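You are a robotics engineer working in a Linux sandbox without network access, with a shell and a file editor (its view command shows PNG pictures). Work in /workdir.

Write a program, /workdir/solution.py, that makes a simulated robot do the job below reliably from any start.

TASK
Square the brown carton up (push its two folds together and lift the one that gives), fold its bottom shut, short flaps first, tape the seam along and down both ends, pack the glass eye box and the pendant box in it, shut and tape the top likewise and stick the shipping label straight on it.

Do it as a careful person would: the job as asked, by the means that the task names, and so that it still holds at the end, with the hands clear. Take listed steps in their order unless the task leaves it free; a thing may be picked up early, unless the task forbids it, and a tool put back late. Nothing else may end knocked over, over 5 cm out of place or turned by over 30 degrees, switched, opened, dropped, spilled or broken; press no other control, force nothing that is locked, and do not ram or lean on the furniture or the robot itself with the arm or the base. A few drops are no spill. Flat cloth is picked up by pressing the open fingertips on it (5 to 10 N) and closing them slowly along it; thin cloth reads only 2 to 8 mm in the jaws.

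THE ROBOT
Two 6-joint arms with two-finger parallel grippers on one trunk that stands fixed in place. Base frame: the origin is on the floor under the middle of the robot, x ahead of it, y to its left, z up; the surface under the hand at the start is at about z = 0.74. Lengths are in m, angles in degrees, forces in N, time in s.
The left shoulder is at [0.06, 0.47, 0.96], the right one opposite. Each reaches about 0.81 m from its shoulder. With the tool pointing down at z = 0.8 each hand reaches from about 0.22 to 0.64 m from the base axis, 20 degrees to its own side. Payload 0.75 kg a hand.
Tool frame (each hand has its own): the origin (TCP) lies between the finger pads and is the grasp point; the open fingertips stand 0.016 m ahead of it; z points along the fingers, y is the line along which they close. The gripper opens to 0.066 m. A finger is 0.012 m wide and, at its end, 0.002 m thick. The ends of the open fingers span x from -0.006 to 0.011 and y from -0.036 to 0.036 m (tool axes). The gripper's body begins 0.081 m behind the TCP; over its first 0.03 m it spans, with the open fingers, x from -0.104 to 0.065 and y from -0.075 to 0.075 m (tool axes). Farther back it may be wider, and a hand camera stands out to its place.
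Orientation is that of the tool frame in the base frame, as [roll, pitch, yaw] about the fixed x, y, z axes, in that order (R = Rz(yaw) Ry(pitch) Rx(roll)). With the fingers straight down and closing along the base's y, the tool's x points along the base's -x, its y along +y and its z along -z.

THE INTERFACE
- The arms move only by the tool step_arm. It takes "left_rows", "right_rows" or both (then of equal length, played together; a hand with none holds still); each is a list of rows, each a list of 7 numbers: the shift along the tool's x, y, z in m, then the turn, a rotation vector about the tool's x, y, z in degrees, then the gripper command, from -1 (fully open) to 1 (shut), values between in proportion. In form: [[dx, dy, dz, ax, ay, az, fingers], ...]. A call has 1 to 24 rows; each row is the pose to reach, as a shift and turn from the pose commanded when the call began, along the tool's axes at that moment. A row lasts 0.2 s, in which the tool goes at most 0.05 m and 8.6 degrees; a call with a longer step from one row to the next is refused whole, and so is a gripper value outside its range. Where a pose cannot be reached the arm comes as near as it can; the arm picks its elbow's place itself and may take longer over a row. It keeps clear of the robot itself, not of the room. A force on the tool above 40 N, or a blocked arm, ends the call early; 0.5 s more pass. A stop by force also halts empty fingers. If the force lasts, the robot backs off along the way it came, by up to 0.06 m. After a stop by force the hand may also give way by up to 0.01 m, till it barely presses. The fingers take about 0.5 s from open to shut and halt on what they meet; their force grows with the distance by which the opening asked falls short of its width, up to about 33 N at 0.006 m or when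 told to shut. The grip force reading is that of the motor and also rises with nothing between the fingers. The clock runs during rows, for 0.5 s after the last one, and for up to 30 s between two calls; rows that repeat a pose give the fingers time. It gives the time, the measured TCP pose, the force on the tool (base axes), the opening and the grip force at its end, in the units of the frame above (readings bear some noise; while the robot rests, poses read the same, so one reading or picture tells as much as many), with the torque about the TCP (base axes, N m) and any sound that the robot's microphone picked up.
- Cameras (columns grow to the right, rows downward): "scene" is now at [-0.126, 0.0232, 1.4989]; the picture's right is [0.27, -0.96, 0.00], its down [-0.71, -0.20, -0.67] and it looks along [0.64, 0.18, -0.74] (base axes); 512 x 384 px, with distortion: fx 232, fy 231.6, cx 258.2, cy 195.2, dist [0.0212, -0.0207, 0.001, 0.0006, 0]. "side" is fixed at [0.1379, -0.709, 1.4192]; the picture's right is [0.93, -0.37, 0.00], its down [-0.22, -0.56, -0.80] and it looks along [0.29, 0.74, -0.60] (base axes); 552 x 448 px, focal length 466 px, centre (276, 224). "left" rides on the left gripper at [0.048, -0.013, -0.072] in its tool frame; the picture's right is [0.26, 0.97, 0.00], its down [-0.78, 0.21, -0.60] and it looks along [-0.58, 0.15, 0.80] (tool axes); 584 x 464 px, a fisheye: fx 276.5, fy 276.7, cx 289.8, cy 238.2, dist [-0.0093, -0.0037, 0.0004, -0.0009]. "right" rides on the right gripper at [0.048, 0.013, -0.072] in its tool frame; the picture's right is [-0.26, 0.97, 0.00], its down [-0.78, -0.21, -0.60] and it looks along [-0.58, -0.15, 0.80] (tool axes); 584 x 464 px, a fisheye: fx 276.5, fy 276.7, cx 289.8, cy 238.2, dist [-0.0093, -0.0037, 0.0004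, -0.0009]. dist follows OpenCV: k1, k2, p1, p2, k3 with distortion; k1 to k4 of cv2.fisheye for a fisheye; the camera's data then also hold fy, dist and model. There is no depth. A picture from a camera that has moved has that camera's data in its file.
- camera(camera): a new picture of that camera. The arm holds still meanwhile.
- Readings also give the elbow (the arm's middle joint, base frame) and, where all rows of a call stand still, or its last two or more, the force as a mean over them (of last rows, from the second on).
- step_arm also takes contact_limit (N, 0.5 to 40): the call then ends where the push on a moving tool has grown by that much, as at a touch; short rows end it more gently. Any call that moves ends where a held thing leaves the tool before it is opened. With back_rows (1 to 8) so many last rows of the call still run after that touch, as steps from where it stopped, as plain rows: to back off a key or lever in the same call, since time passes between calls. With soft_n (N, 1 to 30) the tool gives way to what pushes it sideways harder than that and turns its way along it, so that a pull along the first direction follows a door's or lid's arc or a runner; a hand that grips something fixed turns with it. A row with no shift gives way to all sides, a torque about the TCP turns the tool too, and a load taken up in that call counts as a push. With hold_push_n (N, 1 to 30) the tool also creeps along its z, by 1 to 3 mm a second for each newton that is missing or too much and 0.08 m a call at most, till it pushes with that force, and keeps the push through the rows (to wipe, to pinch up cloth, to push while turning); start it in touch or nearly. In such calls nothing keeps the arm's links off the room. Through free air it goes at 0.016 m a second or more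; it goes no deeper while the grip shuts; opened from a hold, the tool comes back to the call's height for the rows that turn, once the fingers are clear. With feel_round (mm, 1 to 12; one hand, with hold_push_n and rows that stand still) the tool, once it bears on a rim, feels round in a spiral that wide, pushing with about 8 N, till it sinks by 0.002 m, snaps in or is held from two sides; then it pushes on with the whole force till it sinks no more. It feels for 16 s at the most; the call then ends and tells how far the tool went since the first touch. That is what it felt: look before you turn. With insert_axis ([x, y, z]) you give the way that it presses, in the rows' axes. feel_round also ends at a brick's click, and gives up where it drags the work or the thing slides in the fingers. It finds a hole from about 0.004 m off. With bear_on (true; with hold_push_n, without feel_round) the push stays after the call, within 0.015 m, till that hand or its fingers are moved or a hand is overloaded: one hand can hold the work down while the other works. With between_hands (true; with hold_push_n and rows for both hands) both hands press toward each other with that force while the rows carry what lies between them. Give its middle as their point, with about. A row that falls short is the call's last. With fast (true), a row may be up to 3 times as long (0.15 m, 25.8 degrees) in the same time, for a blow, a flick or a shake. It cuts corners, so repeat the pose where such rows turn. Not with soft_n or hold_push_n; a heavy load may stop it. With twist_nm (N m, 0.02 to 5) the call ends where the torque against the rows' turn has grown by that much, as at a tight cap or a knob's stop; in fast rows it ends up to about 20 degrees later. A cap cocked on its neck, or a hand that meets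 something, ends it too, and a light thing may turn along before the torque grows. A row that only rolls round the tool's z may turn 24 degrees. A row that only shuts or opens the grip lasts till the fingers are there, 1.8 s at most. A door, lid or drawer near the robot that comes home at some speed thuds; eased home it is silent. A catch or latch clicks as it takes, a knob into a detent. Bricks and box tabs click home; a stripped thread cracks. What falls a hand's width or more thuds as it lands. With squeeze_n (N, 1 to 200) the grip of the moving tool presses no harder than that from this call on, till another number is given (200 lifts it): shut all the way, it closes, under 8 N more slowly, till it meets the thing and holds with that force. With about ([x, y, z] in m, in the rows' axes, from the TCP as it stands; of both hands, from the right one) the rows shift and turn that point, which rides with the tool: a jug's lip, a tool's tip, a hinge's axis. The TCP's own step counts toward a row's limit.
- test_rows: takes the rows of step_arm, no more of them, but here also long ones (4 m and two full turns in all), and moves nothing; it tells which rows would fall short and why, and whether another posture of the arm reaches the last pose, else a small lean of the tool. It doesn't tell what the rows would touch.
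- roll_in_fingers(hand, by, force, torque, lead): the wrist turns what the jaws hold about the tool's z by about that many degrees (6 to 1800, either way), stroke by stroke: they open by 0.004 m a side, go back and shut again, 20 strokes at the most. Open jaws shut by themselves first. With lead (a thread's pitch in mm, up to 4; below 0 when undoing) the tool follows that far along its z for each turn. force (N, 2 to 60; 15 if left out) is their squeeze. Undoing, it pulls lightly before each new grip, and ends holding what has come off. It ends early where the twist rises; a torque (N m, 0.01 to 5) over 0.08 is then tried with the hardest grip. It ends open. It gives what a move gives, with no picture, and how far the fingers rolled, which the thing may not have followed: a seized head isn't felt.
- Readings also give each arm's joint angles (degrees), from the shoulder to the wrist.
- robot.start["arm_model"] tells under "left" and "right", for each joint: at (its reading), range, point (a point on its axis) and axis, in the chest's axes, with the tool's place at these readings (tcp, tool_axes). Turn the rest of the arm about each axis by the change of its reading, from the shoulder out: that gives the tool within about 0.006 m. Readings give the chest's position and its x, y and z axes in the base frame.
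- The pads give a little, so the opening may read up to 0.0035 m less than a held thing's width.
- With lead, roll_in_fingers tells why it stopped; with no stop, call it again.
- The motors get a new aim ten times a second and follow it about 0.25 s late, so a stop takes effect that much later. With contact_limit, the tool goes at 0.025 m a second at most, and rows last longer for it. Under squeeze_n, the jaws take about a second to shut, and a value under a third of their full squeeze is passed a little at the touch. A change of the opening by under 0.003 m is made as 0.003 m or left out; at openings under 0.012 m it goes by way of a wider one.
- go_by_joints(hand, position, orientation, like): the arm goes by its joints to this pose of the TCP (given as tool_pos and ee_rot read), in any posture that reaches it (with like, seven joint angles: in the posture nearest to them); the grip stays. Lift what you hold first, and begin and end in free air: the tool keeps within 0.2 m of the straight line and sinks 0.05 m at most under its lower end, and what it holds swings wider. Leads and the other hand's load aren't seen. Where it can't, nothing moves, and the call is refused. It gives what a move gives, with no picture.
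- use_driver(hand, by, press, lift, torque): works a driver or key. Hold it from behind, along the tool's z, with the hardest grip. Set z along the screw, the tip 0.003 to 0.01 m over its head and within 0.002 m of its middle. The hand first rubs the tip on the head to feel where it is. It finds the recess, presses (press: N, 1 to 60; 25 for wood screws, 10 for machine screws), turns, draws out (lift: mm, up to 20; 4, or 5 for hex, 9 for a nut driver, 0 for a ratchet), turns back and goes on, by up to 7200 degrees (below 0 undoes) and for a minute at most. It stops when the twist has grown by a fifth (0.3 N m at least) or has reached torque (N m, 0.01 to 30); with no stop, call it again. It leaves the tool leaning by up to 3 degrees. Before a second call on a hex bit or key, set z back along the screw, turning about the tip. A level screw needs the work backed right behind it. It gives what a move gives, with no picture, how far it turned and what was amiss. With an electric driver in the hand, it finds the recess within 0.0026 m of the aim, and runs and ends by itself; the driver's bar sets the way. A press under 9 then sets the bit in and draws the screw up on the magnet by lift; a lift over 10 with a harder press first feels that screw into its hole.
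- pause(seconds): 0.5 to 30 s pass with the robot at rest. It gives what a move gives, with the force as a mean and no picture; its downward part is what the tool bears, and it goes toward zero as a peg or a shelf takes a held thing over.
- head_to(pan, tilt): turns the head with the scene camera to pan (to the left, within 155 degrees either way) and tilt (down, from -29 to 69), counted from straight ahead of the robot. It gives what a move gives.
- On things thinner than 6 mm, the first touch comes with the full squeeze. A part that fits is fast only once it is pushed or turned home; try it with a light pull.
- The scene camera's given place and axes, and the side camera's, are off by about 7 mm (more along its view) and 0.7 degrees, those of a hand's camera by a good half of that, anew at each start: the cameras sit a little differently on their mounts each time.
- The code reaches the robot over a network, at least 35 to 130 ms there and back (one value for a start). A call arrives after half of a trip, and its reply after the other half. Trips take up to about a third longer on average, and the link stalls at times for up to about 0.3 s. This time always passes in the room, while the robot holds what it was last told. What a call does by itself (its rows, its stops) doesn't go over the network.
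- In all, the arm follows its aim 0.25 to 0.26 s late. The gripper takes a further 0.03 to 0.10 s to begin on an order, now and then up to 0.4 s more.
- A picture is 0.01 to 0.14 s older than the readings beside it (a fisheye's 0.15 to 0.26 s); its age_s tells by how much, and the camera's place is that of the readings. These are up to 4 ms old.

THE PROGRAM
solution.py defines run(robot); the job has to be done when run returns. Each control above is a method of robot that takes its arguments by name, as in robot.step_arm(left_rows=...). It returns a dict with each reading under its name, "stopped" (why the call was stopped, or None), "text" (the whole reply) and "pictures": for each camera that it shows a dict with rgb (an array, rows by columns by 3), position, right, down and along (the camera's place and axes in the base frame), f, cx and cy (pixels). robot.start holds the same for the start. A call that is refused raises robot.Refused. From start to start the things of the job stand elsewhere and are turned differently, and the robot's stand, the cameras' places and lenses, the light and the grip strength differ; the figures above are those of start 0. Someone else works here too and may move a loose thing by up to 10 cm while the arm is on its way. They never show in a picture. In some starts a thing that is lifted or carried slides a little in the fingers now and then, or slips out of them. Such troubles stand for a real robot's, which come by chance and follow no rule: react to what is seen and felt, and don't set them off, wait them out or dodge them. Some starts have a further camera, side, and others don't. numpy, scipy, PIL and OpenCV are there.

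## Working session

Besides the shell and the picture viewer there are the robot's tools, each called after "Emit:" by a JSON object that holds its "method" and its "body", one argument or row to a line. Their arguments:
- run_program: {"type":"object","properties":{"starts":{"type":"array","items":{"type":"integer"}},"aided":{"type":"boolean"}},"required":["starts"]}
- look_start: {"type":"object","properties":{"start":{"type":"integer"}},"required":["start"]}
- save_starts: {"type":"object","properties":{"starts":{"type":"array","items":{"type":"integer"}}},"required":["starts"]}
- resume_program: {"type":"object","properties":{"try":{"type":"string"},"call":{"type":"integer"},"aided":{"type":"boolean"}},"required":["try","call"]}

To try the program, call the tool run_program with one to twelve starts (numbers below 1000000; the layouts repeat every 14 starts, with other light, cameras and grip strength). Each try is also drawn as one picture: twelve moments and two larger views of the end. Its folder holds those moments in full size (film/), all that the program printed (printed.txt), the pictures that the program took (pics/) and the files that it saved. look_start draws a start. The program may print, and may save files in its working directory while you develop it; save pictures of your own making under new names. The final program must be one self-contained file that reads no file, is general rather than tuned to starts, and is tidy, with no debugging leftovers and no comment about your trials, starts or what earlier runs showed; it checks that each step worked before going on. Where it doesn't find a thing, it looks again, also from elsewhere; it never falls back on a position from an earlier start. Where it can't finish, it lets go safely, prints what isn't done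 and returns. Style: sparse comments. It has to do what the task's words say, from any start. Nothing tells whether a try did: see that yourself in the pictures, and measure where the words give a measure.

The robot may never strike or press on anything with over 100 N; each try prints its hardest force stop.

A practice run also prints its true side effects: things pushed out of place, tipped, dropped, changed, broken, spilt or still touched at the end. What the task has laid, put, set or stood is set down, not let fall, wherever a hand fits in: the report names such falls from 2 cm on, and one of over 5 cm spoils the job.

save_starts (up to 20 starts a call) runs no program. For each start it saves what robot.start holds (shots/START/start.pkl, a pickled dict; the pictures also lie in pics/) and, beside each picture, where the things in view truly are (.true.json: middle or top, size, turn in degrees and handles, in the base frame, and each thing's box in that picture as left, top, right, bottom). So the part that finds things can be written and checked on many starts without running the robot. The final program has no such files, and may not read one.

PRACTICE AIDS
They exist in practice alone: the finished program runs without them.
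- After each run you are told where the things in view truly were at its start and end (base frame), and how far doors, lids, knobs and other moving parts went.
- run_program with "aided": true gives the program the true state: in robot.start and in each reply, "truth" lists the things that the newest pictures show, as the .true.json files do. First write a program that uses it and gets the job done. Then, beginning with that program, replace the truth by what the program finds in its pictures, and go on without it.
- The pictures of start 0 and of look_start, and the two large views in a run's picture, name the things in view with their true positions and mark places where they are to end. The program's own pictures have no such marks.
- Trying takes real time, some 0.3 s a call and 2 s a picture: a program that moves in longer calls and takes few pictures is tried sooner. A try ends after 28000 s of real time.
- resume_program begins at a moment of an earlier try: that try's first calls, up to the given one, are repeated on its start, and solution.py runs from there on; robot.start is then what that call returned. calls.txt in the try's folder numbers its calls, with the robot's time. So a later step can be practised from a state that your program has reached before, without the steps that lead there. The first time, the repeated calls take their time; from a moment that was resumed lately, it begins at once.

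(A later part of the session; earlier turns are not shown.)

```bash
cd /workdir/src; sed -n 1,330p e_job.py
```

```text
# ---------------------------------------------------------------- the job

PARK = {h: (np.array([0.30, 0.33 * s, 1.05]), tool(-35 * s, 10), OPEN) for h, s in SIDE.items()}
FOLD_SPOT, FOLD_AZ = (0.39, -0.08), -88
TAPE_SPOT, TAPE_AZ = (0.375, -0.075), -43.5
FLIP_SPOT = (0.395, -0.095)
PACK_SPOT = (0.37, -0.06)
VIEWPOINTS = [(39, 43, 50, 8, 68, -143), (81, 45, 58, -62, 76, -112), (68, 12, 115, -91, 32, -67), (66, 32, 68, 0, 80, 36),
              (37, 16, 109, 81, 45, 39), (29, 38, 72, 61, 81, 42), (70, 35, 65, -4, 61, 101), (36, 47, 45, 35, 66, 148)]
GAZES = (0, 48), (0, 48), (-25, 48), (25, 48), (0, 62)
AJAR = jaws(0.052)
WALL_DIP, TOP_DIP = 38, 75
DABS = -0.04, -0.036, -0.032, -0.028, -0.024, -0.008, 0.003
LABEL_ASIDE = 0.042
PACK_TILT, BOX_BITE, BOX_SQUEEZE = 26, 0.006, 11
ON_WALL, ON_TOP = HALF_LONG + CARD / 2 + ROLLER, CARD / 2 + ROLLER


def both(poses):
    """Turns a list of poses for both hands into a list for each hand."""
    return {hand: [pose[hand] for pose in poses] for hand in SIDE}


def has_moved(before, now, by=0.02):
    (a, A, _), (b, B, _) = before.panels()[0], now.panels()[0]
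    return np.linalg.norm(a - b) > by or np.linalg.norm(rotvec(A.T @ B)) > 12


class Job:
    def __init__(self, robot):
        self.rig = Rig(robot)
        self.eyes = Eyes(self.rig)
        self.carton, self.things = None, {}
        self.ground, self.push = dict.fromkeys(SIDE, 0.0), 22
        self.armed, self.gun_home, self.gun_squeeze = False, None, 18

    def persist(self, action, recover, tries=4):
        """Does something; after trouble it clears up and does it again."""
        for attempt in range(tries):
            try:
                if attempt:
                    recover()
                return action()
            except Trouble as trouble:
                if attempt == tries - 1:
                    raise
                print(f'{trouble}; trying again')

    # ------------------------------------------------------------ looking

    def find(self, name, guesses, **search):
        for gaze in GAZES:
            self.rig.turn_head(*gaze)
            thing = self.eyes.find(guesses, **search)
            if thing is not None:
                return thing
        raise Trouble(f'the {name} is not to be seen')

    def look(self, **flaps):
        self.carton = self.find('carton', [self.carton.with_flaps(**flaps)])
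        return self.carton

    def look_all_over(self, name):
        self.things[name] = self.find(name, self.things[name].tumbled(), reach=0.3, turns=range(-90, 90, 9))
        return self.things[name]

    def hover(self, poses, by_way_of=None):
        """Goes to poses(carton), and follows the carton if it is moved meanwhile."""
        for _ in range(3):
            before = self.carton
            if by_way_of:
                self.travel(**by_way_of(before))
                self.rig.line(**poses(before))
            else:
                self.travel(**poses(before))
            if not has_moved(before, self.look()):
                return self.carton
        raise Trouble('the carton does not stay put')

    def close_in(self, name, hand, reach_for):
        """Runs reach_for(thing) and looks with that hand's camera, till the thing is where it was expected."""
        for _ in range(3):
            before = self.things[name]
            plan, now = reach_for(before), self.eyes.find([before], hand)
            if now is None:
                self.park(hand)
                self.look_all_over(name)
                continue
            self.things[name] = now
            if not has_moved(before, now):
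                return plan
        raise Trouble(f'the {name} does not stay put')

    def survey(self):
        """Finds the flat carton, calibrates the arms and the scene camera on it, and finds the other things."""
        rig, eyes = self.rig, self.eyes
        rig.travel(**PARK)
        flat = Carton(np.array([0.41, 0, TABLE + HALF_WIDE + CARD / 2]), -90, 90).with_shear(FLAT)
        self.carton = flat = self.find('carton', [flat], reach=0.25, turns=range(-48, 49, 6))
        views = [eyes.view()]
        for hand, arm in rig.arms.items():
            swing = -SIDE[hand] * heading(flat.centre - shoulder(hand)) - 55
            for q in VIEWPOINTS:
                rig.travel(**{hand: arm.pose(q + swing * np.eye(6)[0])})
                rig.pause(0.5)
                views.append(eyes.view(hand))
            rig.travel(**{hand: PARK[hand]})
            if has_moved(flat, self.look(), 0.006):
                raise Trouble('the carton was moved')
        cals, self.carton = calibrate(views, flat)
        eyes.head = cals['scene']
        for hand, arm in rig.arms.items():
            arm.recalibrate(cals[hand])
        self.things = {'tape gun': Gun(np.array([0.5, -0.36, GUN_HEIGHT]), np.eye(3)), 'label': Feeder(np.array([0.5, 0.2]), 0, LABEL),
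                       **{name: Block(np.array([0.42, 0.2]), 0, *BOXES[name]) for name in BOXES}}
        for name, guess in self.things.items():
            self.things[name] = self.find(name, [guess], reach=0.25, turns=range(-90, 90, 9))

    # ------------------------------------------------------------ keeping clear

    def room(self, hand, poses, skip=None):
        """The gap between the hand, with the gun if it has it, and the things at each of these poses."""
        armed = self.armed and hand == 'right'
        load = surface(hanging_gun(np.zeros(3), np.eye(3))) if armed else np.empty((0, 3))
        points = np.array([np.vstack([hand_points(p, R, grip), p + load @ R.T]) for p, R, grip in poses])
        things = [thing for name, thing in self.things.items() if name not in (skip, self.armed and 'tape gun')]
        panels = [PLATFORM, *(panel for thing in (self.carton, *things) for panel in thing.panels())]
        return np.min([box_distance(points, *panel).min(1) for panel in panels], 0)

    def detour(self, hand, target):
        """Where a long move has to start and end in order to pass over the things."""
        arm = self.rig.arms[hand]
        ends = arm.complete(), arm.complete(*target)
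        wanted = np.minimum(self.room(hand, ends), 0.03) - 0.005
        best = -np.inf, ends
        for lifts in sorted(product((0, 0.06, 0.12, 0.2), repeat=2), key=sum):
            vias = [arm.complete(p + lift * Z, R, grip) for (p, R, grip), lift in zip(ends, lifts)]
            start, end = (arm.joints(p, R) for p, R, _ in vias)
            if min(joint_margin(start), joint_margin(end)) < (4 if any(lifts) else 0):
                continue
            way = [(mix(p, via[0], t), via[1], grip) for (p, _, grip), via in zip(ends, vias) for t in (0.3, 0.6, 1)]
            way += [(*arm.pose(mix(start, end, t)), ends[1][2]) for t in np.linspace(0, 1, 16)]
            needed = [min(0.025, *(gap + 0.2 * np.linalg.norm(p - end[0]) for gap, end in zip(wanted, ends))) for p, _, _ in way]
            best = max(best, ((self.room(hand, way) - needed).min(), vias), key=lambda option: option[0])
            if best[0] >= 0:
                break
        self.note('detour', hand[0], int(1000 * best[0]), *[int(100.1 * (v[0][2] - e[0][2])) for v, e in zip(best[1], ends)])
        return best[1]

    def travel(self, pace=1.0, **targets):
        rig = self.rig
        vias = {hand: self.detour(hand, target) for hand, target in targets.items()}
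        if rising := {h: first for h, (first, _) in vias.items() if first[0][2] > rig.arms[h].p[2]}:
            rig.line(0.032 * pace, **rising)
        rig.travel(pace, **{h: last for h, (_, last) in vias.items()})
        if sinking := {h: target for h, target in targets.items() if target[0][2] < rig.arms[h].p[2]}:
            rig.line(0.032 * pace, **sinking)

    def bend_wrist(self, hand, up):
        arm = self.rig.arms[hand]
        if arm.wrist_up != up:
            self.travel(**{hand: arm.pose(np.array([25, -15, 115, 0, 16 if up else -16, 0.0]))})
            self.rig.cross_wrist(hand)

    def park(self, *hands):
        for hand in hands:
            self.bend_wrist(hand, up=False)
        self.travel(**{hand: PARK[hand] for hand in hands})

    def withdraw(self, *hands):
        """Lets go, backs away and parks."""
        rig = self.rig
        for hand in hands:
            arm = rig.arms[hand]
            rig.move(hand, (None, None, min(arm.grip, AJAR) if arm.width > 0.0008 else None), hold=3, squeeze_n=200)
        with suppress(Trouble):
            rig.line(0.012, **{hand: (rig.arms[hand].p - 0.05 * rig.arms[hand].R[:, 2] + 0.01 * Z,) for hand in hands})
        self.park(*hands)

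    # ------------------------------------------------------------ squaring up and turning over

    def square_up(self):
        """Pushes the folds together, the left one on its lower wall and the right one on its upper, and lifts the right one."""
        rig, start = self.rig, self.carton.shear

        def squared(angle):
            """While it opens, the carton moves to the right so that the left hand can lean out of its way."""
            carton = self.carton.with_shear(90)
            t, (x, y, _) = np.clip((angle - max(start, 25)) / 40, 0, 1), carton.centre
            return carton.moved(t * np.array([np.clip(x, 0.36, 0.42) - x, np.clip(-0.17 - y, -0.11, 0)]), t * (-90 - carton.az))

        def place(hand, u, z, force, angle):
            Q = rot(Z, squared(angle).az)
            p = np.array([*squared(angle).centre[:2], TABLE]) + Q @ [u, -0.008, z + self.ground[hand]]
            return p + rig.arms[hand].give(p, SIDE[hand] * force * Q[:, 0]), Q

        def left(u, z, force=0.0, tilt=12, angle=0):
            p, Q = place('left', u, z, force, angle)
            return by_tip(p, Q @ tool(0, tilt), SHUT)

        def right(u, z, force=0.0, angle=0):
            """One finger against the edge of the fold and the other just above the upper wall."""
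            p, Q = place('right', u, z, force, angle)
            R = Q @ rot(Z, 30) @ rot(X, 17) @ tool(180, 0)
            return p - R @ [-0.0035, 0.033, 0.016], R, OPEN

        def fold(angle):
            return np.array([0.107 + 0.184 * cos(angle) + 0.004 * sin(angle), 0.184 * sin(angle) - 0.0065])

        def opened(angle):
            force = np.interp(angle, (9, 18, 40, 60), (self.push, 15, 6, 3))
            z = np.interp(angle, (12, 20, 45, 76, 90), (-0.002, 0.005, 0.0045, 0.008, 0.016))
            return dict(left=left(-0.1125, z, force, np.interp(angle, (35, 90), (12, 56)), angle), right=right(*fold(angle), force, angle))

        def span():
            return (rig.right.tip() - rig.left.tip()) @ self.carton.R[:, 0]

        if start < 7:
            self.ground = dict.fromkeys(SIDE, 0.0)
            self.hover(lambda _: dict(left=left(-0.121, 0.05, tilt=3), right=right(0.305, 0.05)))
            rig.line(left=left(-0.121, 0.025, tilt=3), right=right(0.305, 0.025))
            rig.line(step=0.008, left=left(-0.121, 0.008, tilt=3), right=right(0.305, 0.008))
            self.ground = {hand: rig.touch_down(hand) - pose[0][2] for hand, pose in (('left', left(0, 0, tilt=3)), ('right', right(0, 0)))}
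            rig.line(step=0.008, left=left(-0.119, 0.001, tilt=6), right=right(0.303, 0.001))
            rig.line(step=0.004, left=left(-0.1125, 0), right=right(0.291, 0))
            rig.line(step=0.004, left=left(-0.1125, -0.002, 9), right=right(0.291, 0, 9))
            flat = span()
            rig.move('right', right(0.29, 0.016, 9), step=0.003)
            rig.line(step=0.003, hold=3, **opened(7))
            rig.play(both([opened(angle) for angle in np.arange(8, 21, 1.5)]))
            self.note('span', round(1000 * (flat - span()), 1))
            if flat - span() < 0.007:
                rig.play(both([opened(angle) for angle in np.arange(18, 1, -2)]))
                rig.line(step=0.006, left=left(-0.119, 0.004), right=right(0.303, 0.004))
                self.push += 3
                raise Trouble('the carton did not open')
        else:
            self.hover(lambda _: dict(left=left(-0.122, 0.06), right=right(*fold(start) + [0.018, 0.06])))
            rig.line(step=0.012, left=left(-0.122, 0.005), right=right(*fold(start) + [0.018, 0]))
            rig.line(step=0.004, **opened(start))
        rig.play(both([opened(angle) for angle in np.arange(22 if start < 7 else start, 90.1, 1.5)]))
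        rig.line(step=0.003, left=left(-0.116, 0.011, 0, 56, 90), right=right(0.111, 0.1667, 0, 90))
        rig.shift('left', [0, 0.013, 0.003], step=0.002)
        rig.shift('left', [0, 0.025, 0.06])
        rig.shift('left', [0, 0.06, 0.08])
        self.carton = squared(90)
        if self.look().shear < 60:
            raise Trouble('the carton fell flat again')

    def near_flaps(self, carton, grip, bend=0, back=0.0):
        return {h: carton.pinch(name, -bend, 0.05, -18, grip, back, 0.07) for h, name in zip(SIDE, 'LR')}

    def take_near_flaps(self, *hands):
        rig = self.rig

        def poses(carton, back=0.0):
            return {h: pose for h, pose in self.near_flaps(carton, AJAR, back=back).items() if h in hands}

        carton = self.hover(lambda carton: poses(carton, 0.05), lambda carton: poses(carton.raised(0.12), 0.06))
        rig.line(step=0.01, **poses(carton))
        rig.pinch(*hands)

    def set_creases(self):
        """Holds the carton folded past square for a while, so that it does not spring back flat."""
        rig = self.rig
        self.take_near_flaps('left')
        rig.shift('right', self.carton.R @ [0.05, 0.004, 0], step=0.006)
        rig.shift('right', self.carton.R @ [0.04, 0.09, 0])
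        self.take_near_flaps('right')
        self.look()
        self.carton = carton = self.carton.with_shear(90).raised(0.008)
        square = self.near_flaps(carton, SHUT)
        rig.line(step=0.004, **square)

        def folded(shear):
            inward = carton.R[:, 0] * HALF_LONG * (1 - sin(shear))
            return dict(left=(square['left'][0] + inward - 2 * HALF_LONG * cos(shear) * Z,), right=(square['right'][0] - inward,))

        way = [folded(shear) for shear in np.arange(90, 141, 5)]
        rig.play(both(way))
        rig.pause(12)
        rig.play(both(way[::-1]))
        rig.check_hold('flap', 0.0008, 0.012, *SIDE)
        self.look()

    def stand_up(self, spot, az):
        """Turns the end that the hands hold upward."""
        rig, carton = self.rig, self.carton
        below = WALL / 2 + (CARD / 2 if carton.far_end_shut else FLAP)
        carton = replace(carton, centre=np.array([*carton.centre[:2], TABLE + HALF_WIDE + 0.02]))
        rig.line(step=0.005, **self.near_flaps(carton, SHUT))
        way = [self.near_flaps(now, SHUT) for now in carton.way_to(FLIP_SPOT, -90)]
        for t in np.linspace(0, 1, 25)[1:]:
            pitch = 90 * (1 - t)
            height = TABLE + 0.02 + below * cos(pitch) + HALF_WIDE * sin(pitch)
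            now = replace(carton, centre=np.array([*mix(FLIP_SPOT, spot, t), height]), pitch=pitch, az=mix(-90, az, t))
            way.append(self.near_flaps(now, SHUT, 42 * min(1, 1.5 * t)))
        rig.play(both(way))
        now.centre[2] = TABLE + below
        rig.line(step=0.005, **self.near_flaps(now, SHUT, 42))
        rig.line(**self.near_flaps(now, SHUT, 24))
        rig.line(hold=2, **self.near_flaps(now, AJAR, 22))
        self.carton = now
        self.look(L=-21, R=-21)

    def erect(self):
        """Brings the flat carton to stand square, bottom up."""
        def attempt():
            if self.carton.pitch:
                if self.carton.shear < 62:
                    self.square_up()
                self.set_creases()
                self.stand_up(FOLD_SPOT, FOLD_AZ)

        def recover():
            self.withdraw(*SIDE)
            lying = Carton(np.array([*self.carton.centre[:2], TABLE + HALF_WIDE + CARD / 2]), -90, 90)
            standing = Carton(np.array([*lying.centre[:2], TABLE + WALL / 2 + FLAP]), -90).with_flaps(L=-15, R=-15)
            self.carton = self.find('carton', [standing, *(lying.with_shear(s) for s in (FLAT, 18, 36, 56, 78))], reach=0.2)

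        self.persist(attempt, recover, 5)

    def flip(self):
        """Squeezes the end walls between the fingertips and lays the carton down, open end toward the robot."""
        rig, carton = self.rig, self.carton

        def hands(carton, gap):
            return {h: by_tip(carton.at(-s * (HALF_LONG + CARD / 2 + gap), -0.055, -WALL / 2),
                              carton.R @ rot(X, 45) @ tool(90 - 90 * s, 90), OPEN) for h, s in SIDE.items()}
```

```bash
cd /workdir/src; sed -n 330,870p e_job.py | head -c 29500
```

```text
                              carton.R @ rot(X, 45) @ tool(90 - 90 * s, 90), OPEN) for h, s in SIDE.items()}

        for hand in SIDE:
            self.bend_wrist(hand, up=True)
        carton = self.hover(lambda carton: hands(carton, 0.025), lambda carton: hands(carton.raised(0.12), 0.025))
        rig.line(step=0.006, **hands(carton, -0.012))
        way = [hands(carton.raised(0.02 * t), -0.012) for t in (0.25, 0.5, 0.75, 1)]
        for t in np.linspace(0, 1, 25)[1:]:
            height = TABLE + 0.02 + (WALL / 2 + FLAP) * cos(90 * t) + HALF_WIDE * sin(90 * t)
            now = replace(carton, centre=np.array([*mix(carton.centre[:2], FLIP_SPOT, t), height]), pitch=-90 * t)
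            way.append(hands(now, -0.012))
        rig.play(both(way))
        now.centre[2] = TABLE + HALF_WIDE
        rig.line(step=0.005, **hands(now, -0.012))
        rig.line(step=0.008, **hands(now, 0.025))
        self.carton = Carton(now.centre, now.az, 90, far_end_shut=True)
        rig.line(**{h: (arm.p + [0, 0.03 * SIDE[h], 0.17],) for h, arm in rig.arms.items()})
        self.park(*SIDE)
        self.look()

    def turn_over(self):
        """Stands the carton on its taped bottom."""
        rig = self.rig

        def attempt():
            if not self.carton.far_end_shut:
                self.slide_to(TAPE_SPOT, -90)
                self.park(*SIDE)
                self.flip()
            if self.carton.pitch:
                self.take_near_flaps(*SIDE)
                self.stand_up(PACK_SPOT, -90)
                rig.line(**{h: (arm.p - 0.06 * arm.R[:, 2] + [-0.02, 0.01 * SIDE[h], 0],) for h, arm in rig.arms.items()})
                self.park(*SIDE)

        def recover():
            self.withdraw(*SIDE)
            xy = self.carton.centre[:2]
            upside_down = Carton(np.array([*xy, TABLE + WALL / 2 + FLAP]), -90, flaps=dict.fromkeys(FLAPS, 90.0))
            self.carton = self.find('carton', [
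                *(upside_down.moved((0, 0), by) for by in (0, 60, 120)),
                Carton(np.array([*xy, TABLE + HALF_WIDE + CARD / 2]), -90, 90, far_end_shut=True),
                Carton(np.array([*xy, TABLE + WALL / 2 + CARD / 2]), -90, far_end_shut=True).with_flaps(L=-15, R=-15)], reach=0.2)

        self.persist(attempt, recover)

    # ------------------------------------------------------------ folding

    def fold_short_flaps(self):
        rig = self.rig

        def hands(carton, left, right, grip, back=0.0):
            return dict(left=carton.pinch('L', left, 0.03, 0, grip, back), right=carton.pinch('R', right, 0.04, 36, grip, back))

        def take():
            if np.linalg.norm(rig.left.p - self.carton.centre) > 0.25:
                self.hover(lambda carton: hands(carton, carton.flaps['L'], carton.flaps['R'], AJAR, 0.06))
            rig.line(step=0.015, **hands(self.carton, self.carton.flaps['L'], self.carton.flaps['R'], AJAR))
            rig.pinch(*SIDE)

        self.persist(take, lambda: (self.withdraw(*SIDE), self.look()))
        carton = self.carton.placed(FOLD_SPOT, FOLD_AZ)
        rig.line(step=0.01, **hands(carton.raised(0.003), -28, -22, SHUT))
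        rig.line(**hands(carton.raised(-0.002), -30, -22, SHUT))
        rig.play({'right': [hands(carton, -30, t, SHUT)['right'] for t in (*np.linspace(-22, 46, 14), *np.linspace(46, 22, 6))]})
        rig.grip(hold=2, right=AJAR)
        rig.shift('right', -0.06 * rig.right.R[:, 2])
        self.carton = carton
        carton = self.look(L=-30, R=20)

        def on_right(angle):
            rest = (95 - angle) / 75
            return carton.push('R', angle, 0.07, 0.016, carton.R @ rot(Y, min(95 - angle, 22)) @ tool(-90, 1 + 12 * rest))

        def on_left(angle):
            return carton.push('L', angle, 0.078 - 0.028 * max(0, angle / 95), 0.008, carton.R @ tool(0, 48))

        rig.move('right', carton.push('R', 22, 0.19, 0.016, rig.right.R, AJAR, 0.04))
        rig.travel(right=carton.push('R', 22, 0.15, 0.016, on_right(20)[1], SHUT, 0.04))
        rig.follow('right', [on_right(t) for t in np.linspace(0, 66, 10)])
        carton = self.look(R=64)

        # Half shut, the right flap backs the carton against the push on the left one.
        rig.move('left', carton.pinch('L', -21, 0.03, 0, AJAR), hold=2)
        rig.shift('left', 0.02 * Y - 0.05 * rig.left.R[:, 2])
        rig.move('left', carton.push('L', -21, 0.13, 0.008, on_left(0)[1], off=0.03))
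        rig.follow('left', [on_left(t) for t in np.linspace(-42, 55, 13)])
        carton = self.look(L=50)
        rig.play(both([dict(left=on_left(mix(55, 95, t)), right=on_right(mix(66, 95, t))) for t in np.linspace(0.1, 1, 8)]))
        carton = self.look(L=85, R=94)

        # The right hand spreads its fingers over both flaps.
        way = []
        for t in np.linspace(0, 1, 8):
            R = carton.R @ rot(Y, 7 * np.sqrt(abs(sin(180 * t)))) @ tool(-90, 1 + 11 * t)
            way.append(by_tip(carton.at(0.036, 0.016, -0.008) - R[:, 1] * 0.033 * t, R, 1 - 2 * t))
        rig.follow('right', way + way[-1:] * 2)
        rig.shift('left', carton.R @ [-0.04, 0, 0.03])
        rig.shift('left', carton.R @ [-0.04, 0, 0.04])
        self.look(L=90, R=95)

    def crease(self, hand, name, pinch, angle):
        """Bends a flap in a pinch, which leaves the light carton where it is, and lets it go at rest."""
        rig, start = self.rig, self.carton.flaps[name]

        def take():
            rig.travel(**{hand: pinch(start, AJAR, 0.05)})
            rig.move(hand, pinch(start, AJAR), step=0.012)
            rig.pinch(hand)

        self.persist(take, lambda: (rig.grip(**{hand: AJAR}), rig.move(hand, pinch(start, AJAR, 0.05)), self.look()))
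        way = (*np.arange(start, angle, 4.5), *[angle] * 4, *np.arange(angle, 0.55 * angle, -5))
        rig.play({hand: [pinch(t, SHUT) for t in way]})
        rig.move(hand, pinch(angle / 2, AJAR), hold=2)
        rig.move(hand, pinch(angle / 2, AJAR, 0.055))
        return self.look(**{name: angle / 2})

    def fold_long_flaps(self):
        rig = self.rig
        carton = self.crease('left', 'F', lambda t, grip, back=0.0: self.carton.pinch('F', t, -0.089, 70, grip, back, 0.07), 78)

        def near(angle):
            rest = (90 - angle) / 90
            return carton.R @ rot(X, 8 * rest) @ tool(0, 42 + 8 * rest)

        rig.travel(left=carton.push('F', 18, 0.075, -0.135, near(18), AJAR))
        rig.follow('left', [carton.push('F', t, 0.07, -0.075, near(t)) for t in np.linspace(18, 98, 14)])
        carton = self.look(F=90)

        def far_pinch(angle, grip, back=0.0):
            p, R, _ = self.carton.pinch('K', angle, 0.076, -9, grip, back, 0.078)
            return p, R @ rot(Z, 180), grip

        rig.move('right', by_tip(carton.at(0.035, 0.016, 0.03), carton.R @ rot(Y, 12) @ tool(-90, 8), SHUT), step=0.015)
        rig.move('right', by_tip(carton.at(0.08, 0.02, 0.125), carton.R @ rot(Y, 25) @ tool(-110, 0)))
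        carton = self.crease('right', 'K', far_pinch, 57)

        def far(angle):
            rest = (90 - angle) / 90
            return carton.R @ rot(X, -14 * rest) @ tool(180, 22 + 16 * rest)

        rig.move('right', carton.push('K', 8, 0.135, 0.075, far(8), AJAR))
        rig.follow('right', [carton.push('K', t, 0.075 - 0.012 * t / 90, 0.066, far(t)) for t in np.linspace(8, 97, 16)])
        carton = self.look(K=90)

        # The right hand spreads its fingers over the seam, and the left one takes its place.
        way = []
        for t in np.linspace(0, 1, 8):
            R = carton.R @ rot(X, -8 * np.sqrt(abs(sin(180 * t)))) @ tool(180, 22 + 13 * t)
            way.append(by_tip(carton.at(0.07, 0.033, -0.005) + R[:, 1] * 0.033 * t, R, 1 - 2 * t))
        rig.follow('right', way + way[-1:] * 2)
        self.seat()

    # ------------------------------------------------------------ turning the shut carton

    def holder(self, height, tilt=5):
        """The open left hand astride the seam."""
        return by_tip(self.carton.at(-0.074, 0, height), self.carton.R @ tool(40, tilt), OPEN)

    def seat(self):
        rig = self.rig
        if np.linalg.norm(rig.left.p - self.holder(0)[0]) > 0.08:
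            self.hover(lambda _: dict(left=self.holder(0.03)))
        else:
            rig.move('left', (rig.left.true_pose()[0] + 0.018 * Z,))
            self.look()
        rig.move('left', self.holder(0.018))
        rig.press('left', self.holder(-0.004), 0.011)

    def drag(self, spot, az, force):
        """Takes the carton along between both hands."""
        rig, carton = self.rig, self.carton
        goal = carton.placed(spot, az)
        count = 1 + int(max(abs(az - carton.az) / 3.5, np.linalg.norm(goal.centre - carton.centre) / 0.008))
        way = []
        for t in [*np.arange(1, count + 1) / count, 1, 1]:
            Q, poses = rot(Z, t * (az - carton.az)), {}
            for hand, arm in rig.arms.items():
                offset = Q @ (arm.p - carton.centre)
                p = mix(carton.centre, goal.centre, t) + offset
                motion = goal.centre - carton.centre + np.radians(az - carton.az) * np.cross(Z, offset)
                poses[hand] = p + arm.give(p, min(1, t * count / 3) * force * unit(motion)), Q @ arm.R
            way.append(poses)
        rig.play(both(way))
        self.carton = goal
        return self.look()

    def to_tape_spot(self):
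        rig = self.rig
        rig.shift('right', self.carton.R @ [0.02, 0, 0.05])
        self.travel(right=self.carton.on_wall(90, -0.06, 0.025, 0.07))
        rig.move('right', self.carton.on_wall(90, -0.06, 0.02))
        rig.move('right', self.carton.on_wall(90, -0.06, 0), step=0.01)
        for _ in range(3):
            if self.drag(TAPE_SPOT, TAPE_AZ, 4).az > TAPE_AZ - 2.5:
                break
            rig.line(left=(rig.left.true_pose()[0] - 0.011 * Z,), right=self.carton.on_wall(90, -0.06, 0))
        rig.line(left=(rig.left.true_pose()[0] - 0.011 * Z,), right=self.carton.on_wall(90, -0.06, 0.02))
        rig.shift('right', 0.07 * Z)
        self.look()

    def slide_to(self, spot, az):
        """Turns the taped carton in strokes, its corners between the open hands."""
        rig = self.rig

        def hands(carton, toward, gap, lift=0.0, squeeze=0.0):
            poses = {}
            for hand, side in (('left', toward), ('right', toward + 180)):
                p, R, grip = carton.on_corner(side, gap, lift)
                poses[hand] = p + rig.arms[hand].give(p, squeeze * carton.R @ rot(Z, side) @ X), R, grip
            return poses

        def plan(carton):
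            """Which corners to take, and how far to turn them."""
            todo = az - carton.az
            facing = wrap(carton.az + 45, 90, -79 - 4 * np.sign(todo))
            return facing - carton.az, np.clip(facing + todo, -128, -30) - facing

        def stroke():
            toward, angle = plan(self.carton)
            self.travel(**hands(replace(self.carton, az=-135), 45, 0.04, 0.07))
            carton = self.hover(lambda carton: hands(carton, toward, 0.025, 0.06))
            rig.line(**hands(carton, toward, 0.02))
            rig.line(step=0.008, **hands(carton, toward, 0, squeeze=5))
            way = [carton, *carton.way_to(spot, carton.az + (angle if abs(az - carton.az - angle) > 6 else az - carton.az))]
            rig.play(both([hands(now, toward, 0, squeeze=5) for now in way + way[-1:]]))
            rig.line(step=0.012, **hands(way[-1], toward, 0.02))
            rig.line(**hands(way[-1], toward, 0.025, 0.06))
            self.carton = way[-1]
            self.look()

        def recover():
            self.withdraw(*SIDE)
            self.carton = self.find('carton', [self.carton.moved((0, 0), by) for by in (0, -60, 60)], reach=0.2)

        for _ in range(7):
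            if abs(az - self.carton.az) < 2.5 and np.linalg.norm(self.carton.centre[:2] - spot) < 0.012:
                break
            self.persist(stroke, recover)
        else:
            raise Trouble('the carton does not turn')
        self.carton.az = wrap(self.carton.az, 180, -70)

    def half_turn(self):
        self.slide_to(TAPE_SPOT, TAPE_AZ - 180)
        self.park('right')
        self.seat()

    # ------------------------------------------------------------ taping

    def gun_grasp(self, gun, lift=0.0, grip=None):
        p = gun.at(*GUN_GRIP)
        tilts = [t for t in range(26, -1, -2) if all(
            (q := self.rig.right.joints(p + z * Z, tool(gun.yaw, t))) is not None and q[4] > 12 for z in (0, 0.1))]
        if not tilts:
            raise Trouble('the tape gun is out of reach')
        return p + lift * Z, tool(gun.yaw, tilts[0]), grip

    def take_gun(self):
        """Grips lightly at first, so that the gun swings in the jaws till it rests on the hand."""
        rig = self.rig
        self.close_in('tape gun', 'right', lambda gun: self.travel(right=self.gun_grasp(gun, 0.14, AJAR)))
        gun = self.things['tape gun']
        rig.settle('right', self.gun_grasp(gun, 0.04))
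        rig.settle('right', self.gun_grasp(gun), step=0.01)
        rig.move('right', (None, None, SHUT), hold=7, squeeze_n=self.gun_squeeze)
        self.check_gun()
        self.armed, self.gun_home = True, self.gun_home or gun
        rig.shift('right', 0.04 * Z, step=0.008)
        rig.shift('right', [-0.015, 0, 0.12], step=0.02)
        rig.shift('right', [-0.015, 0, 0.12], step=0.025, squeeze_n=200)
        self.check_gun()

    def check_gun(self):
        self.rig.check_hold('tape gun', 0.012, 0.035, 'right')

    def put_gun_back(self):
        rig, gun = self.rig, self.gun_home
        self.travel(pace=0.5, right=self.gun_grasp(gun, 0.28))
        rig.move('right', self.gun_grasp(gun, 0.07))
        self.check_gun()
        rig.move('right', self.gun_grasp(gun), step=0.01)
        self.check_gun()
        rig.grip(hold=2, right=AJAR)
        self.armed, self.gun_home, self.things['tape gun'] = False, None, gun
        rig.shift('right', 0.14 * Z)

    def disarm(self):
        """Puts the gun back if the hand still has it, or else finds where it lies."""
        rig = self.rig
        if self.armed and 0.012 < rig.right.width < 0.035:
            rig.shift('right', [0, -0.03, 0.08], step=0.012, squeeze_n=200)
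            self.put_gun_back()
        else:
            self.armed = False
            self.withdraw('right')
            self.look_all_over('tape gun')

    def roller(self, u, w, dip):
        """The right hand's pose with the roller's axle at (u, w) over the seam and the gun dipping by `dip`."""
        R = self.carton.R @ rot(Y, 180 - dip) @ rot(X, 90) @ GUN_IN_HAND.T
        sag = mix(self.sag[WALL_DIP], self.sag[TOP_DIP], (dip - WALL_DIP) / (TOP_DIP - WALL_DIP))
        return self.carton.at(u, 0, w) - R @ self.nose - sag, R, SHUT

    def roll(self, *corners, step=0.008):
        way = []
        for a, b in zip((self.corner, *corners), corners):
            count = 1 + int(max(np.hypot(a[0] - b[0], a[1] - b[1]) / step, abs(a[2] - b[2]) / 2.5))
            way += [self.roller(*mix(a, b, i / count)) for i in range(1, count + 1)]
        self.corner = corners[-1]
        self.rig.play({'right': way})
        self.check_gun()
        return self.rig.heard

    def roller_reached(self):
        p, R = self.rig.right.true_pose()
        return (p + R @ self.nose - self.carton.centre) @ self.carton.R[:, 0]

    def weigh_gun(self):
        """Notes how far the roller hangs off its aim."""
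        arm = self.rig.right
        p, R = arm.true_pose()
        self.sag[self.corner[2]] = p - arm.p + (R - arm.R) @ self.nose
        self.roll(self.corner)

    def bring_gun(self):
        rig = self.rig
        self.nose, self.sag = ROLLER_IN_HAND, dict.fromkeys((WALL_DIP, TOP_DIP), -0.012 * Z)
        self.corner = (0.12, 0.08, TOP_DIP)
        self.travel(pace=0.5, right=self.roller(*self.corner))
        self.roll((0.09, 0.05, TOP_DIP))
        if has_moved(self.carton, self.look()):
            raise Trouble('the carton was moved')
        p, R = rig.right.true_pose()
        gun = self.eyes.held_gun(hanging_gun(p, R))
        if gun is None:
            self.gun_squeeze *= 0.8
            raise Trouble('the tape gun hangs askew')
        self.nose = R.T @ (gun.at(*GUN_ROLLER) - p)
        self.weigh_gun()
        self.roll((ON_WALL + 0.028, 0.035, 55), (ON_WALL + 0.02, -0.03, WALL_DIP), step=0.014)

    def dab(self, w, wall):
        """Taps the roller on the end wall, since rolling up it would twist the gun out of the jaws."""
        self.roll((wall + 0.014, self.corner[1], WALL_DIP), (wall + 0.014, w, WALL_DIP), step=0.014)
        heard = self.roll((wall - 0.017, w, WALL_DIP), step=0.02)
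        self.peek('press')
        return heard

    def lay_tape(self, twist):
        """Lays a strip from halfway down the right end wall to past the middle of the seam; it rips as it is laid."""
        rig, (lowest, *heights) = self.rig, DABS
        self.roll((ON_WALL + 0.012, lowest - 0.006, WALL_DIP), (ON_WALL + 0.005, lowest, WALL_DIP), step=0.012)
        self.weigh_gun()
        heard, wall = self.dab(lowest, ON_WALL - 0.009), self.roller_reached()
        if 'rip' not in heard + ''.join(self.dab(w, wall) for w in heights):
            raise Trouble('the tape did not take on the end wall')
        self.sag[TOP_DIP] = self.sag[TOP_DIP] + twist * self.carton.R[:, 1]
        clear, landing, above = wall + 0.013, self.roller_reached() - 0.02, ON_TOP + 0.012
        heard = self.roll((clear, self.corner[1], WALL_DIP), (clear, above, 50), (landing, above, 70))
        self.peek('hop')
        heard += self.roll((landing, ON_TOP - 0.013, TOP_DIP))
        self.peek('down')
        heard += self.roll((0.025, ON_TOP - 0.013, TOP_DIP))
        self.peek('top')
        if self.roller_reached() > 0.042 or 'rip' not in heard:
            raise Trouble('the tape did not come over the rim')
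        rig.shift('left', self.carton.R @ [-0.01, 0, 0.03])
        rig.shift('left', self.carton.R @ [-0.12, 0, 0.06])
        heard += self.roll((-0.03, ON_TOP - 0.013, TOP_DIP))
        cut = self.roll((-0.03, ON_TOP + 0.01, TOP_DIP), (0.01, 0.05, TOP_DIP), (0.10, 0.06, TOP_DIP), step=0.012)
        if 'snap' in heard or 'snap' not in cut:
            raise Trouble('the tape did not tear off where it should')
        self.roll((0.14, 0.10, 68), step=0.014)

    def check_tape(self):
        carton = self.look()
        self.travel(right=(carton.at(0.15, 0, 0.05), carton.R @ tool(180, 22), OPEN))
        self.rig.pause(0.5)
        self.eyes.view('right')
        self.note('TAPEVIEW', self.rig.robot.n)

    def tape_half(self):
        twists = cycle((0.008, 0.015, 0.001))  # how far the taps may turn the roller off the seam

        def attempt():
            self.take_gun()
            self.bring_gun()
            self.lay_tape(next(twists))
            self.persist(self.put_gun_back, lambda: (self.disarm(), self.take_gun()), 5)
            self.check_tape()

        def recover():
            self.disarm()
            self.look()
            if has_moved(self.carton, self.carton.placed(TAPE_SPOT, TAPE_AZ)) or abs(self.carton.az - TAPE_AZ) > 6:
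                self.seat()
                self.to_tape_spot()
            self.seat()

        self.persist(attempt, recover, 6)

    # ------------------------------------------------------------ packing

    def pick_box(self, name):
        """Takes a box across its width, leaning the hand away from whatever stands close by."""
        rig = self.rig

        def grasp(way, lift=0.0):
            box, (flip, lean, tilt, along) = self.things[name], way
            Q = rot(Z, box.yaw + flip) @ rot(X, lean)
            p = box.at(0, 0, box.size[2] - BOX_BITE) + along * Q[:, 0] + 0.004 * sin(lean) * Q[:, 1]
            return p + lift * Z + min(lift, 0.03) * (Q[:, 2] - Z), Q @ tool(0, tilt), OPEN

        def merit(way):
            poses = [grasp(way, z) for z in (0, 0.02, 0.04, 0.07, 0.11, 0.16, 0.22)]
            if min(joint_margin(rig.left.joints(*rig.left.complete(*pose)[:2])) for pose in poses) < 5:
                return -1
            room = min(self.room('left', poses, name).min(), 0.014)
            return room - 0.0003 * abs(way[1]) - 0.0003 * abs(way[2] - PACK_TILT) - 0.1 * abs(way[3] - 0.008)

        def reach_for(_):
            way = max(product((0, 180), (-14, -7, 0, 7, 14), (18, PACK_TILT, 34), (-0.008, 0.008)), key=merit)
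            self.note(way, merit(way))
            self.travel(left=grasp(way, 0.22))
            rig.move('left', grasp(way, 0.07))
            return way

        way = self.close_in(name, 'left', reach_for)
        rig.settle('left', grasp(way, 0.035))
        rig.settle('left', grasp(way), step=0.008)
        rig.move('left', (None, None, SHUT), hold=7, squeeze_n=BOX_SQUEEZE)
        self.check_box(name)
        rig.shift('left', 0.03 * Z, step=0.008)
        rig.shift('left', 0.19 * Z, step=0.025)
        self.check_box(name)
        return way[3]

    def check_box(self, name):
        width = self.things[name].size[1]
        self.rig.check_hold(name, width - 0.01, width + 0.006, 'left')

    def put_box_in(self, name, slot, lean):
        rig, along = self.rig, self.pick_box(name)
        height, ahead = self.things[name].size[2] - BOX_BITE, min(0.015, along + 0.017)

        def inside(lift, ahead):
            R = self.carton.R @ rot(Y, -lean) @ tool(90, PACK_TILT)
            return self.carton.at(slot, ahead, height + lift - WALL + 0.027 * sin(lean)), R

        carton = self.look()
        rig.travel(left=(carton.at(-0.04, along, 0.17), carton.R @ tool(90, PACK_TILT)))
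        self.hover(lambda _: dict(left=inside(0.2, along)))
        rig.settle('left', inside(0.2, along))
        self.check_box(name)
        rig.move('left', inside(0.15, along), step=0.012)
        rig.move('left', inside(0.13, ahead), step=0.012)
        rig.move('left', inside(0.02, ahead), step=0.012)
        rig.move('left', inside(0.002, ahead), step=0.005)
        rig.grip(left=OPEN)
        del self.things[name]
        rig.move('left', inside(0.14, ahead), step=0.015)
        rig.move('left', (self.carton.at(-0.06, 0, 0.16), self.carton.R @ tool(90, PACK_TILT)), squeeze_n=200)
        self.snap()

    def pack(self, name, slot, lean):
        def recover():
            self.withdraw('left')
            self.look()
            self.look_all_over(name)

        self.persist(lambda: self.put_box_in(name, slot, lean), recover, 5)

    # ------------------------------------------------------------ labelling

    def take_label(self):
        """Pinches the end of the label that sticks out of the feeder and peels it off."""
        rig = self.rig

        def pinch(back, lift, grip=jaws(0.022)):
            return feeder.at(-LABEL[0] / 2 - back, 0, LABEL[2] + lift), tool(feeder.yaw, 73, -90), grip

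        self.park(*SIDE)
        feeder = self.things['label'] = self.find('label', [self.things['label']])
        self.bend_wrist('left', up=True)
        self.travel(left=pinch(0.04, 0.12))
        rig.settle('left', pinch(0.035, 0.007))
        rig.settle('left', pinch(0.001, 0.004), step=0.006)
        rig.grip(hold=4, left=SHUT)
        rig.move('left', pinch(0.006, 0.02, SHUT), step=0.005)
        rig.move('left', pinch(0.04, 0.05, SHUT), step=0.008)
        rig.move('left', pinch(0.07, 0.15, SHUT), step=0.012)

    def stick_label(self):
        """Lays the label along the far flap, free end first, and presses it down all over."""
        rig, carton, length = self.rig, self.look(), LABEL[0]

        def holding(height, grip=SHUT, back=0.0):
            u = length / 2 - np.sqrt(length ** 2 - min(height, 0.06) ** 2) - back
            tilt = 62 if grip != SHUT else np.interp(height, (0.008, 0.04), (62, 73))
            return carton.at(u, LABEL_ASIDE, height + 0.002), carton.R @ tool(0, tilt, -90), grip

        def pressing(u, height, aside=0.0):
            return by_tip(carton.at(u, LABEL_ASIDE + aside, height), carton.R @ tool(90, 10), jaws(0.022))

        rig.travel(left=holding(0.13))
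        rig.settle('left', holding(0.07))
        rig.play({'left': [holding(height) for height in np.linspace(0.07, 0.01, 15)]})
        rig.travel(right=pressing(0.032, 0.06))
        rig.move('right', pressing(0.032, 0.015))
        rig.press('right', pressing(0.032, -0.003), 0.007)
        ajar = jaws(0.014)
        rig.grip(left=ajar)
        rig.move('left', holding(0.014, ajar, 0.02), step=0.004)
        rig.move('left', holding(0.03, ajar, 0.05), step=0.008)
        rig.move('left', holding(0.16, ajar, 0.07))
        self.park('left')
        depth = (rig.right.p - pressing(0, 0)[0])[2]
        spots = [(0.034 * u, 0.028 * v) for u, v in ((1, 0), (0, 0), (-1, 0), (-1, 1), (0, 1), (1, 1), (1, 0), (1, -1), (0, -1), (-1, -1))]
        rig.play({'right': [pressing(u, height, aside) for u, aside in spots
                            for height in (0.012, 0.012, 0.002, depth, depth, depth, 0.002, 0.012)]})
        rig.shift('right', 0.1 * Z)
        self.park('right')
        self.snap()

    def steps(self):
        def shut_and_tape(end):
            return [(f'folding the {end} shut', self.fold_short_flaps),
                    (f'folding the {end} shut', self.fold_long_flaps),
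                    *((f'taping the {end}', step) for step in (self.to_tape_spot, self.tape_half, self.half_turn, self.tape_half))]

        return [('squaring the carton up', lambda: self.persist(self.survey, lambda: None)),
                ('squaring the carton up', self.erect),
                *shut_and_tape('bottom'),
                ('packing the boxes', self.turn_over),
                ('packing the boxes', lambda: self.pack('glass eye box', 0.04, 16)),
                ('packing the boxes', lambda: self.pack('pendant box', -0.03, 0)),
                *shut_and_tape('top'),
                ('sticking the label on', self.take_label),
                ('sticking the label on', self.stick_label)]
```

```bash
cd /workdir/src; sed -n 330,870p e_job.py | tail -c +29501
```

```text
(no output)
```

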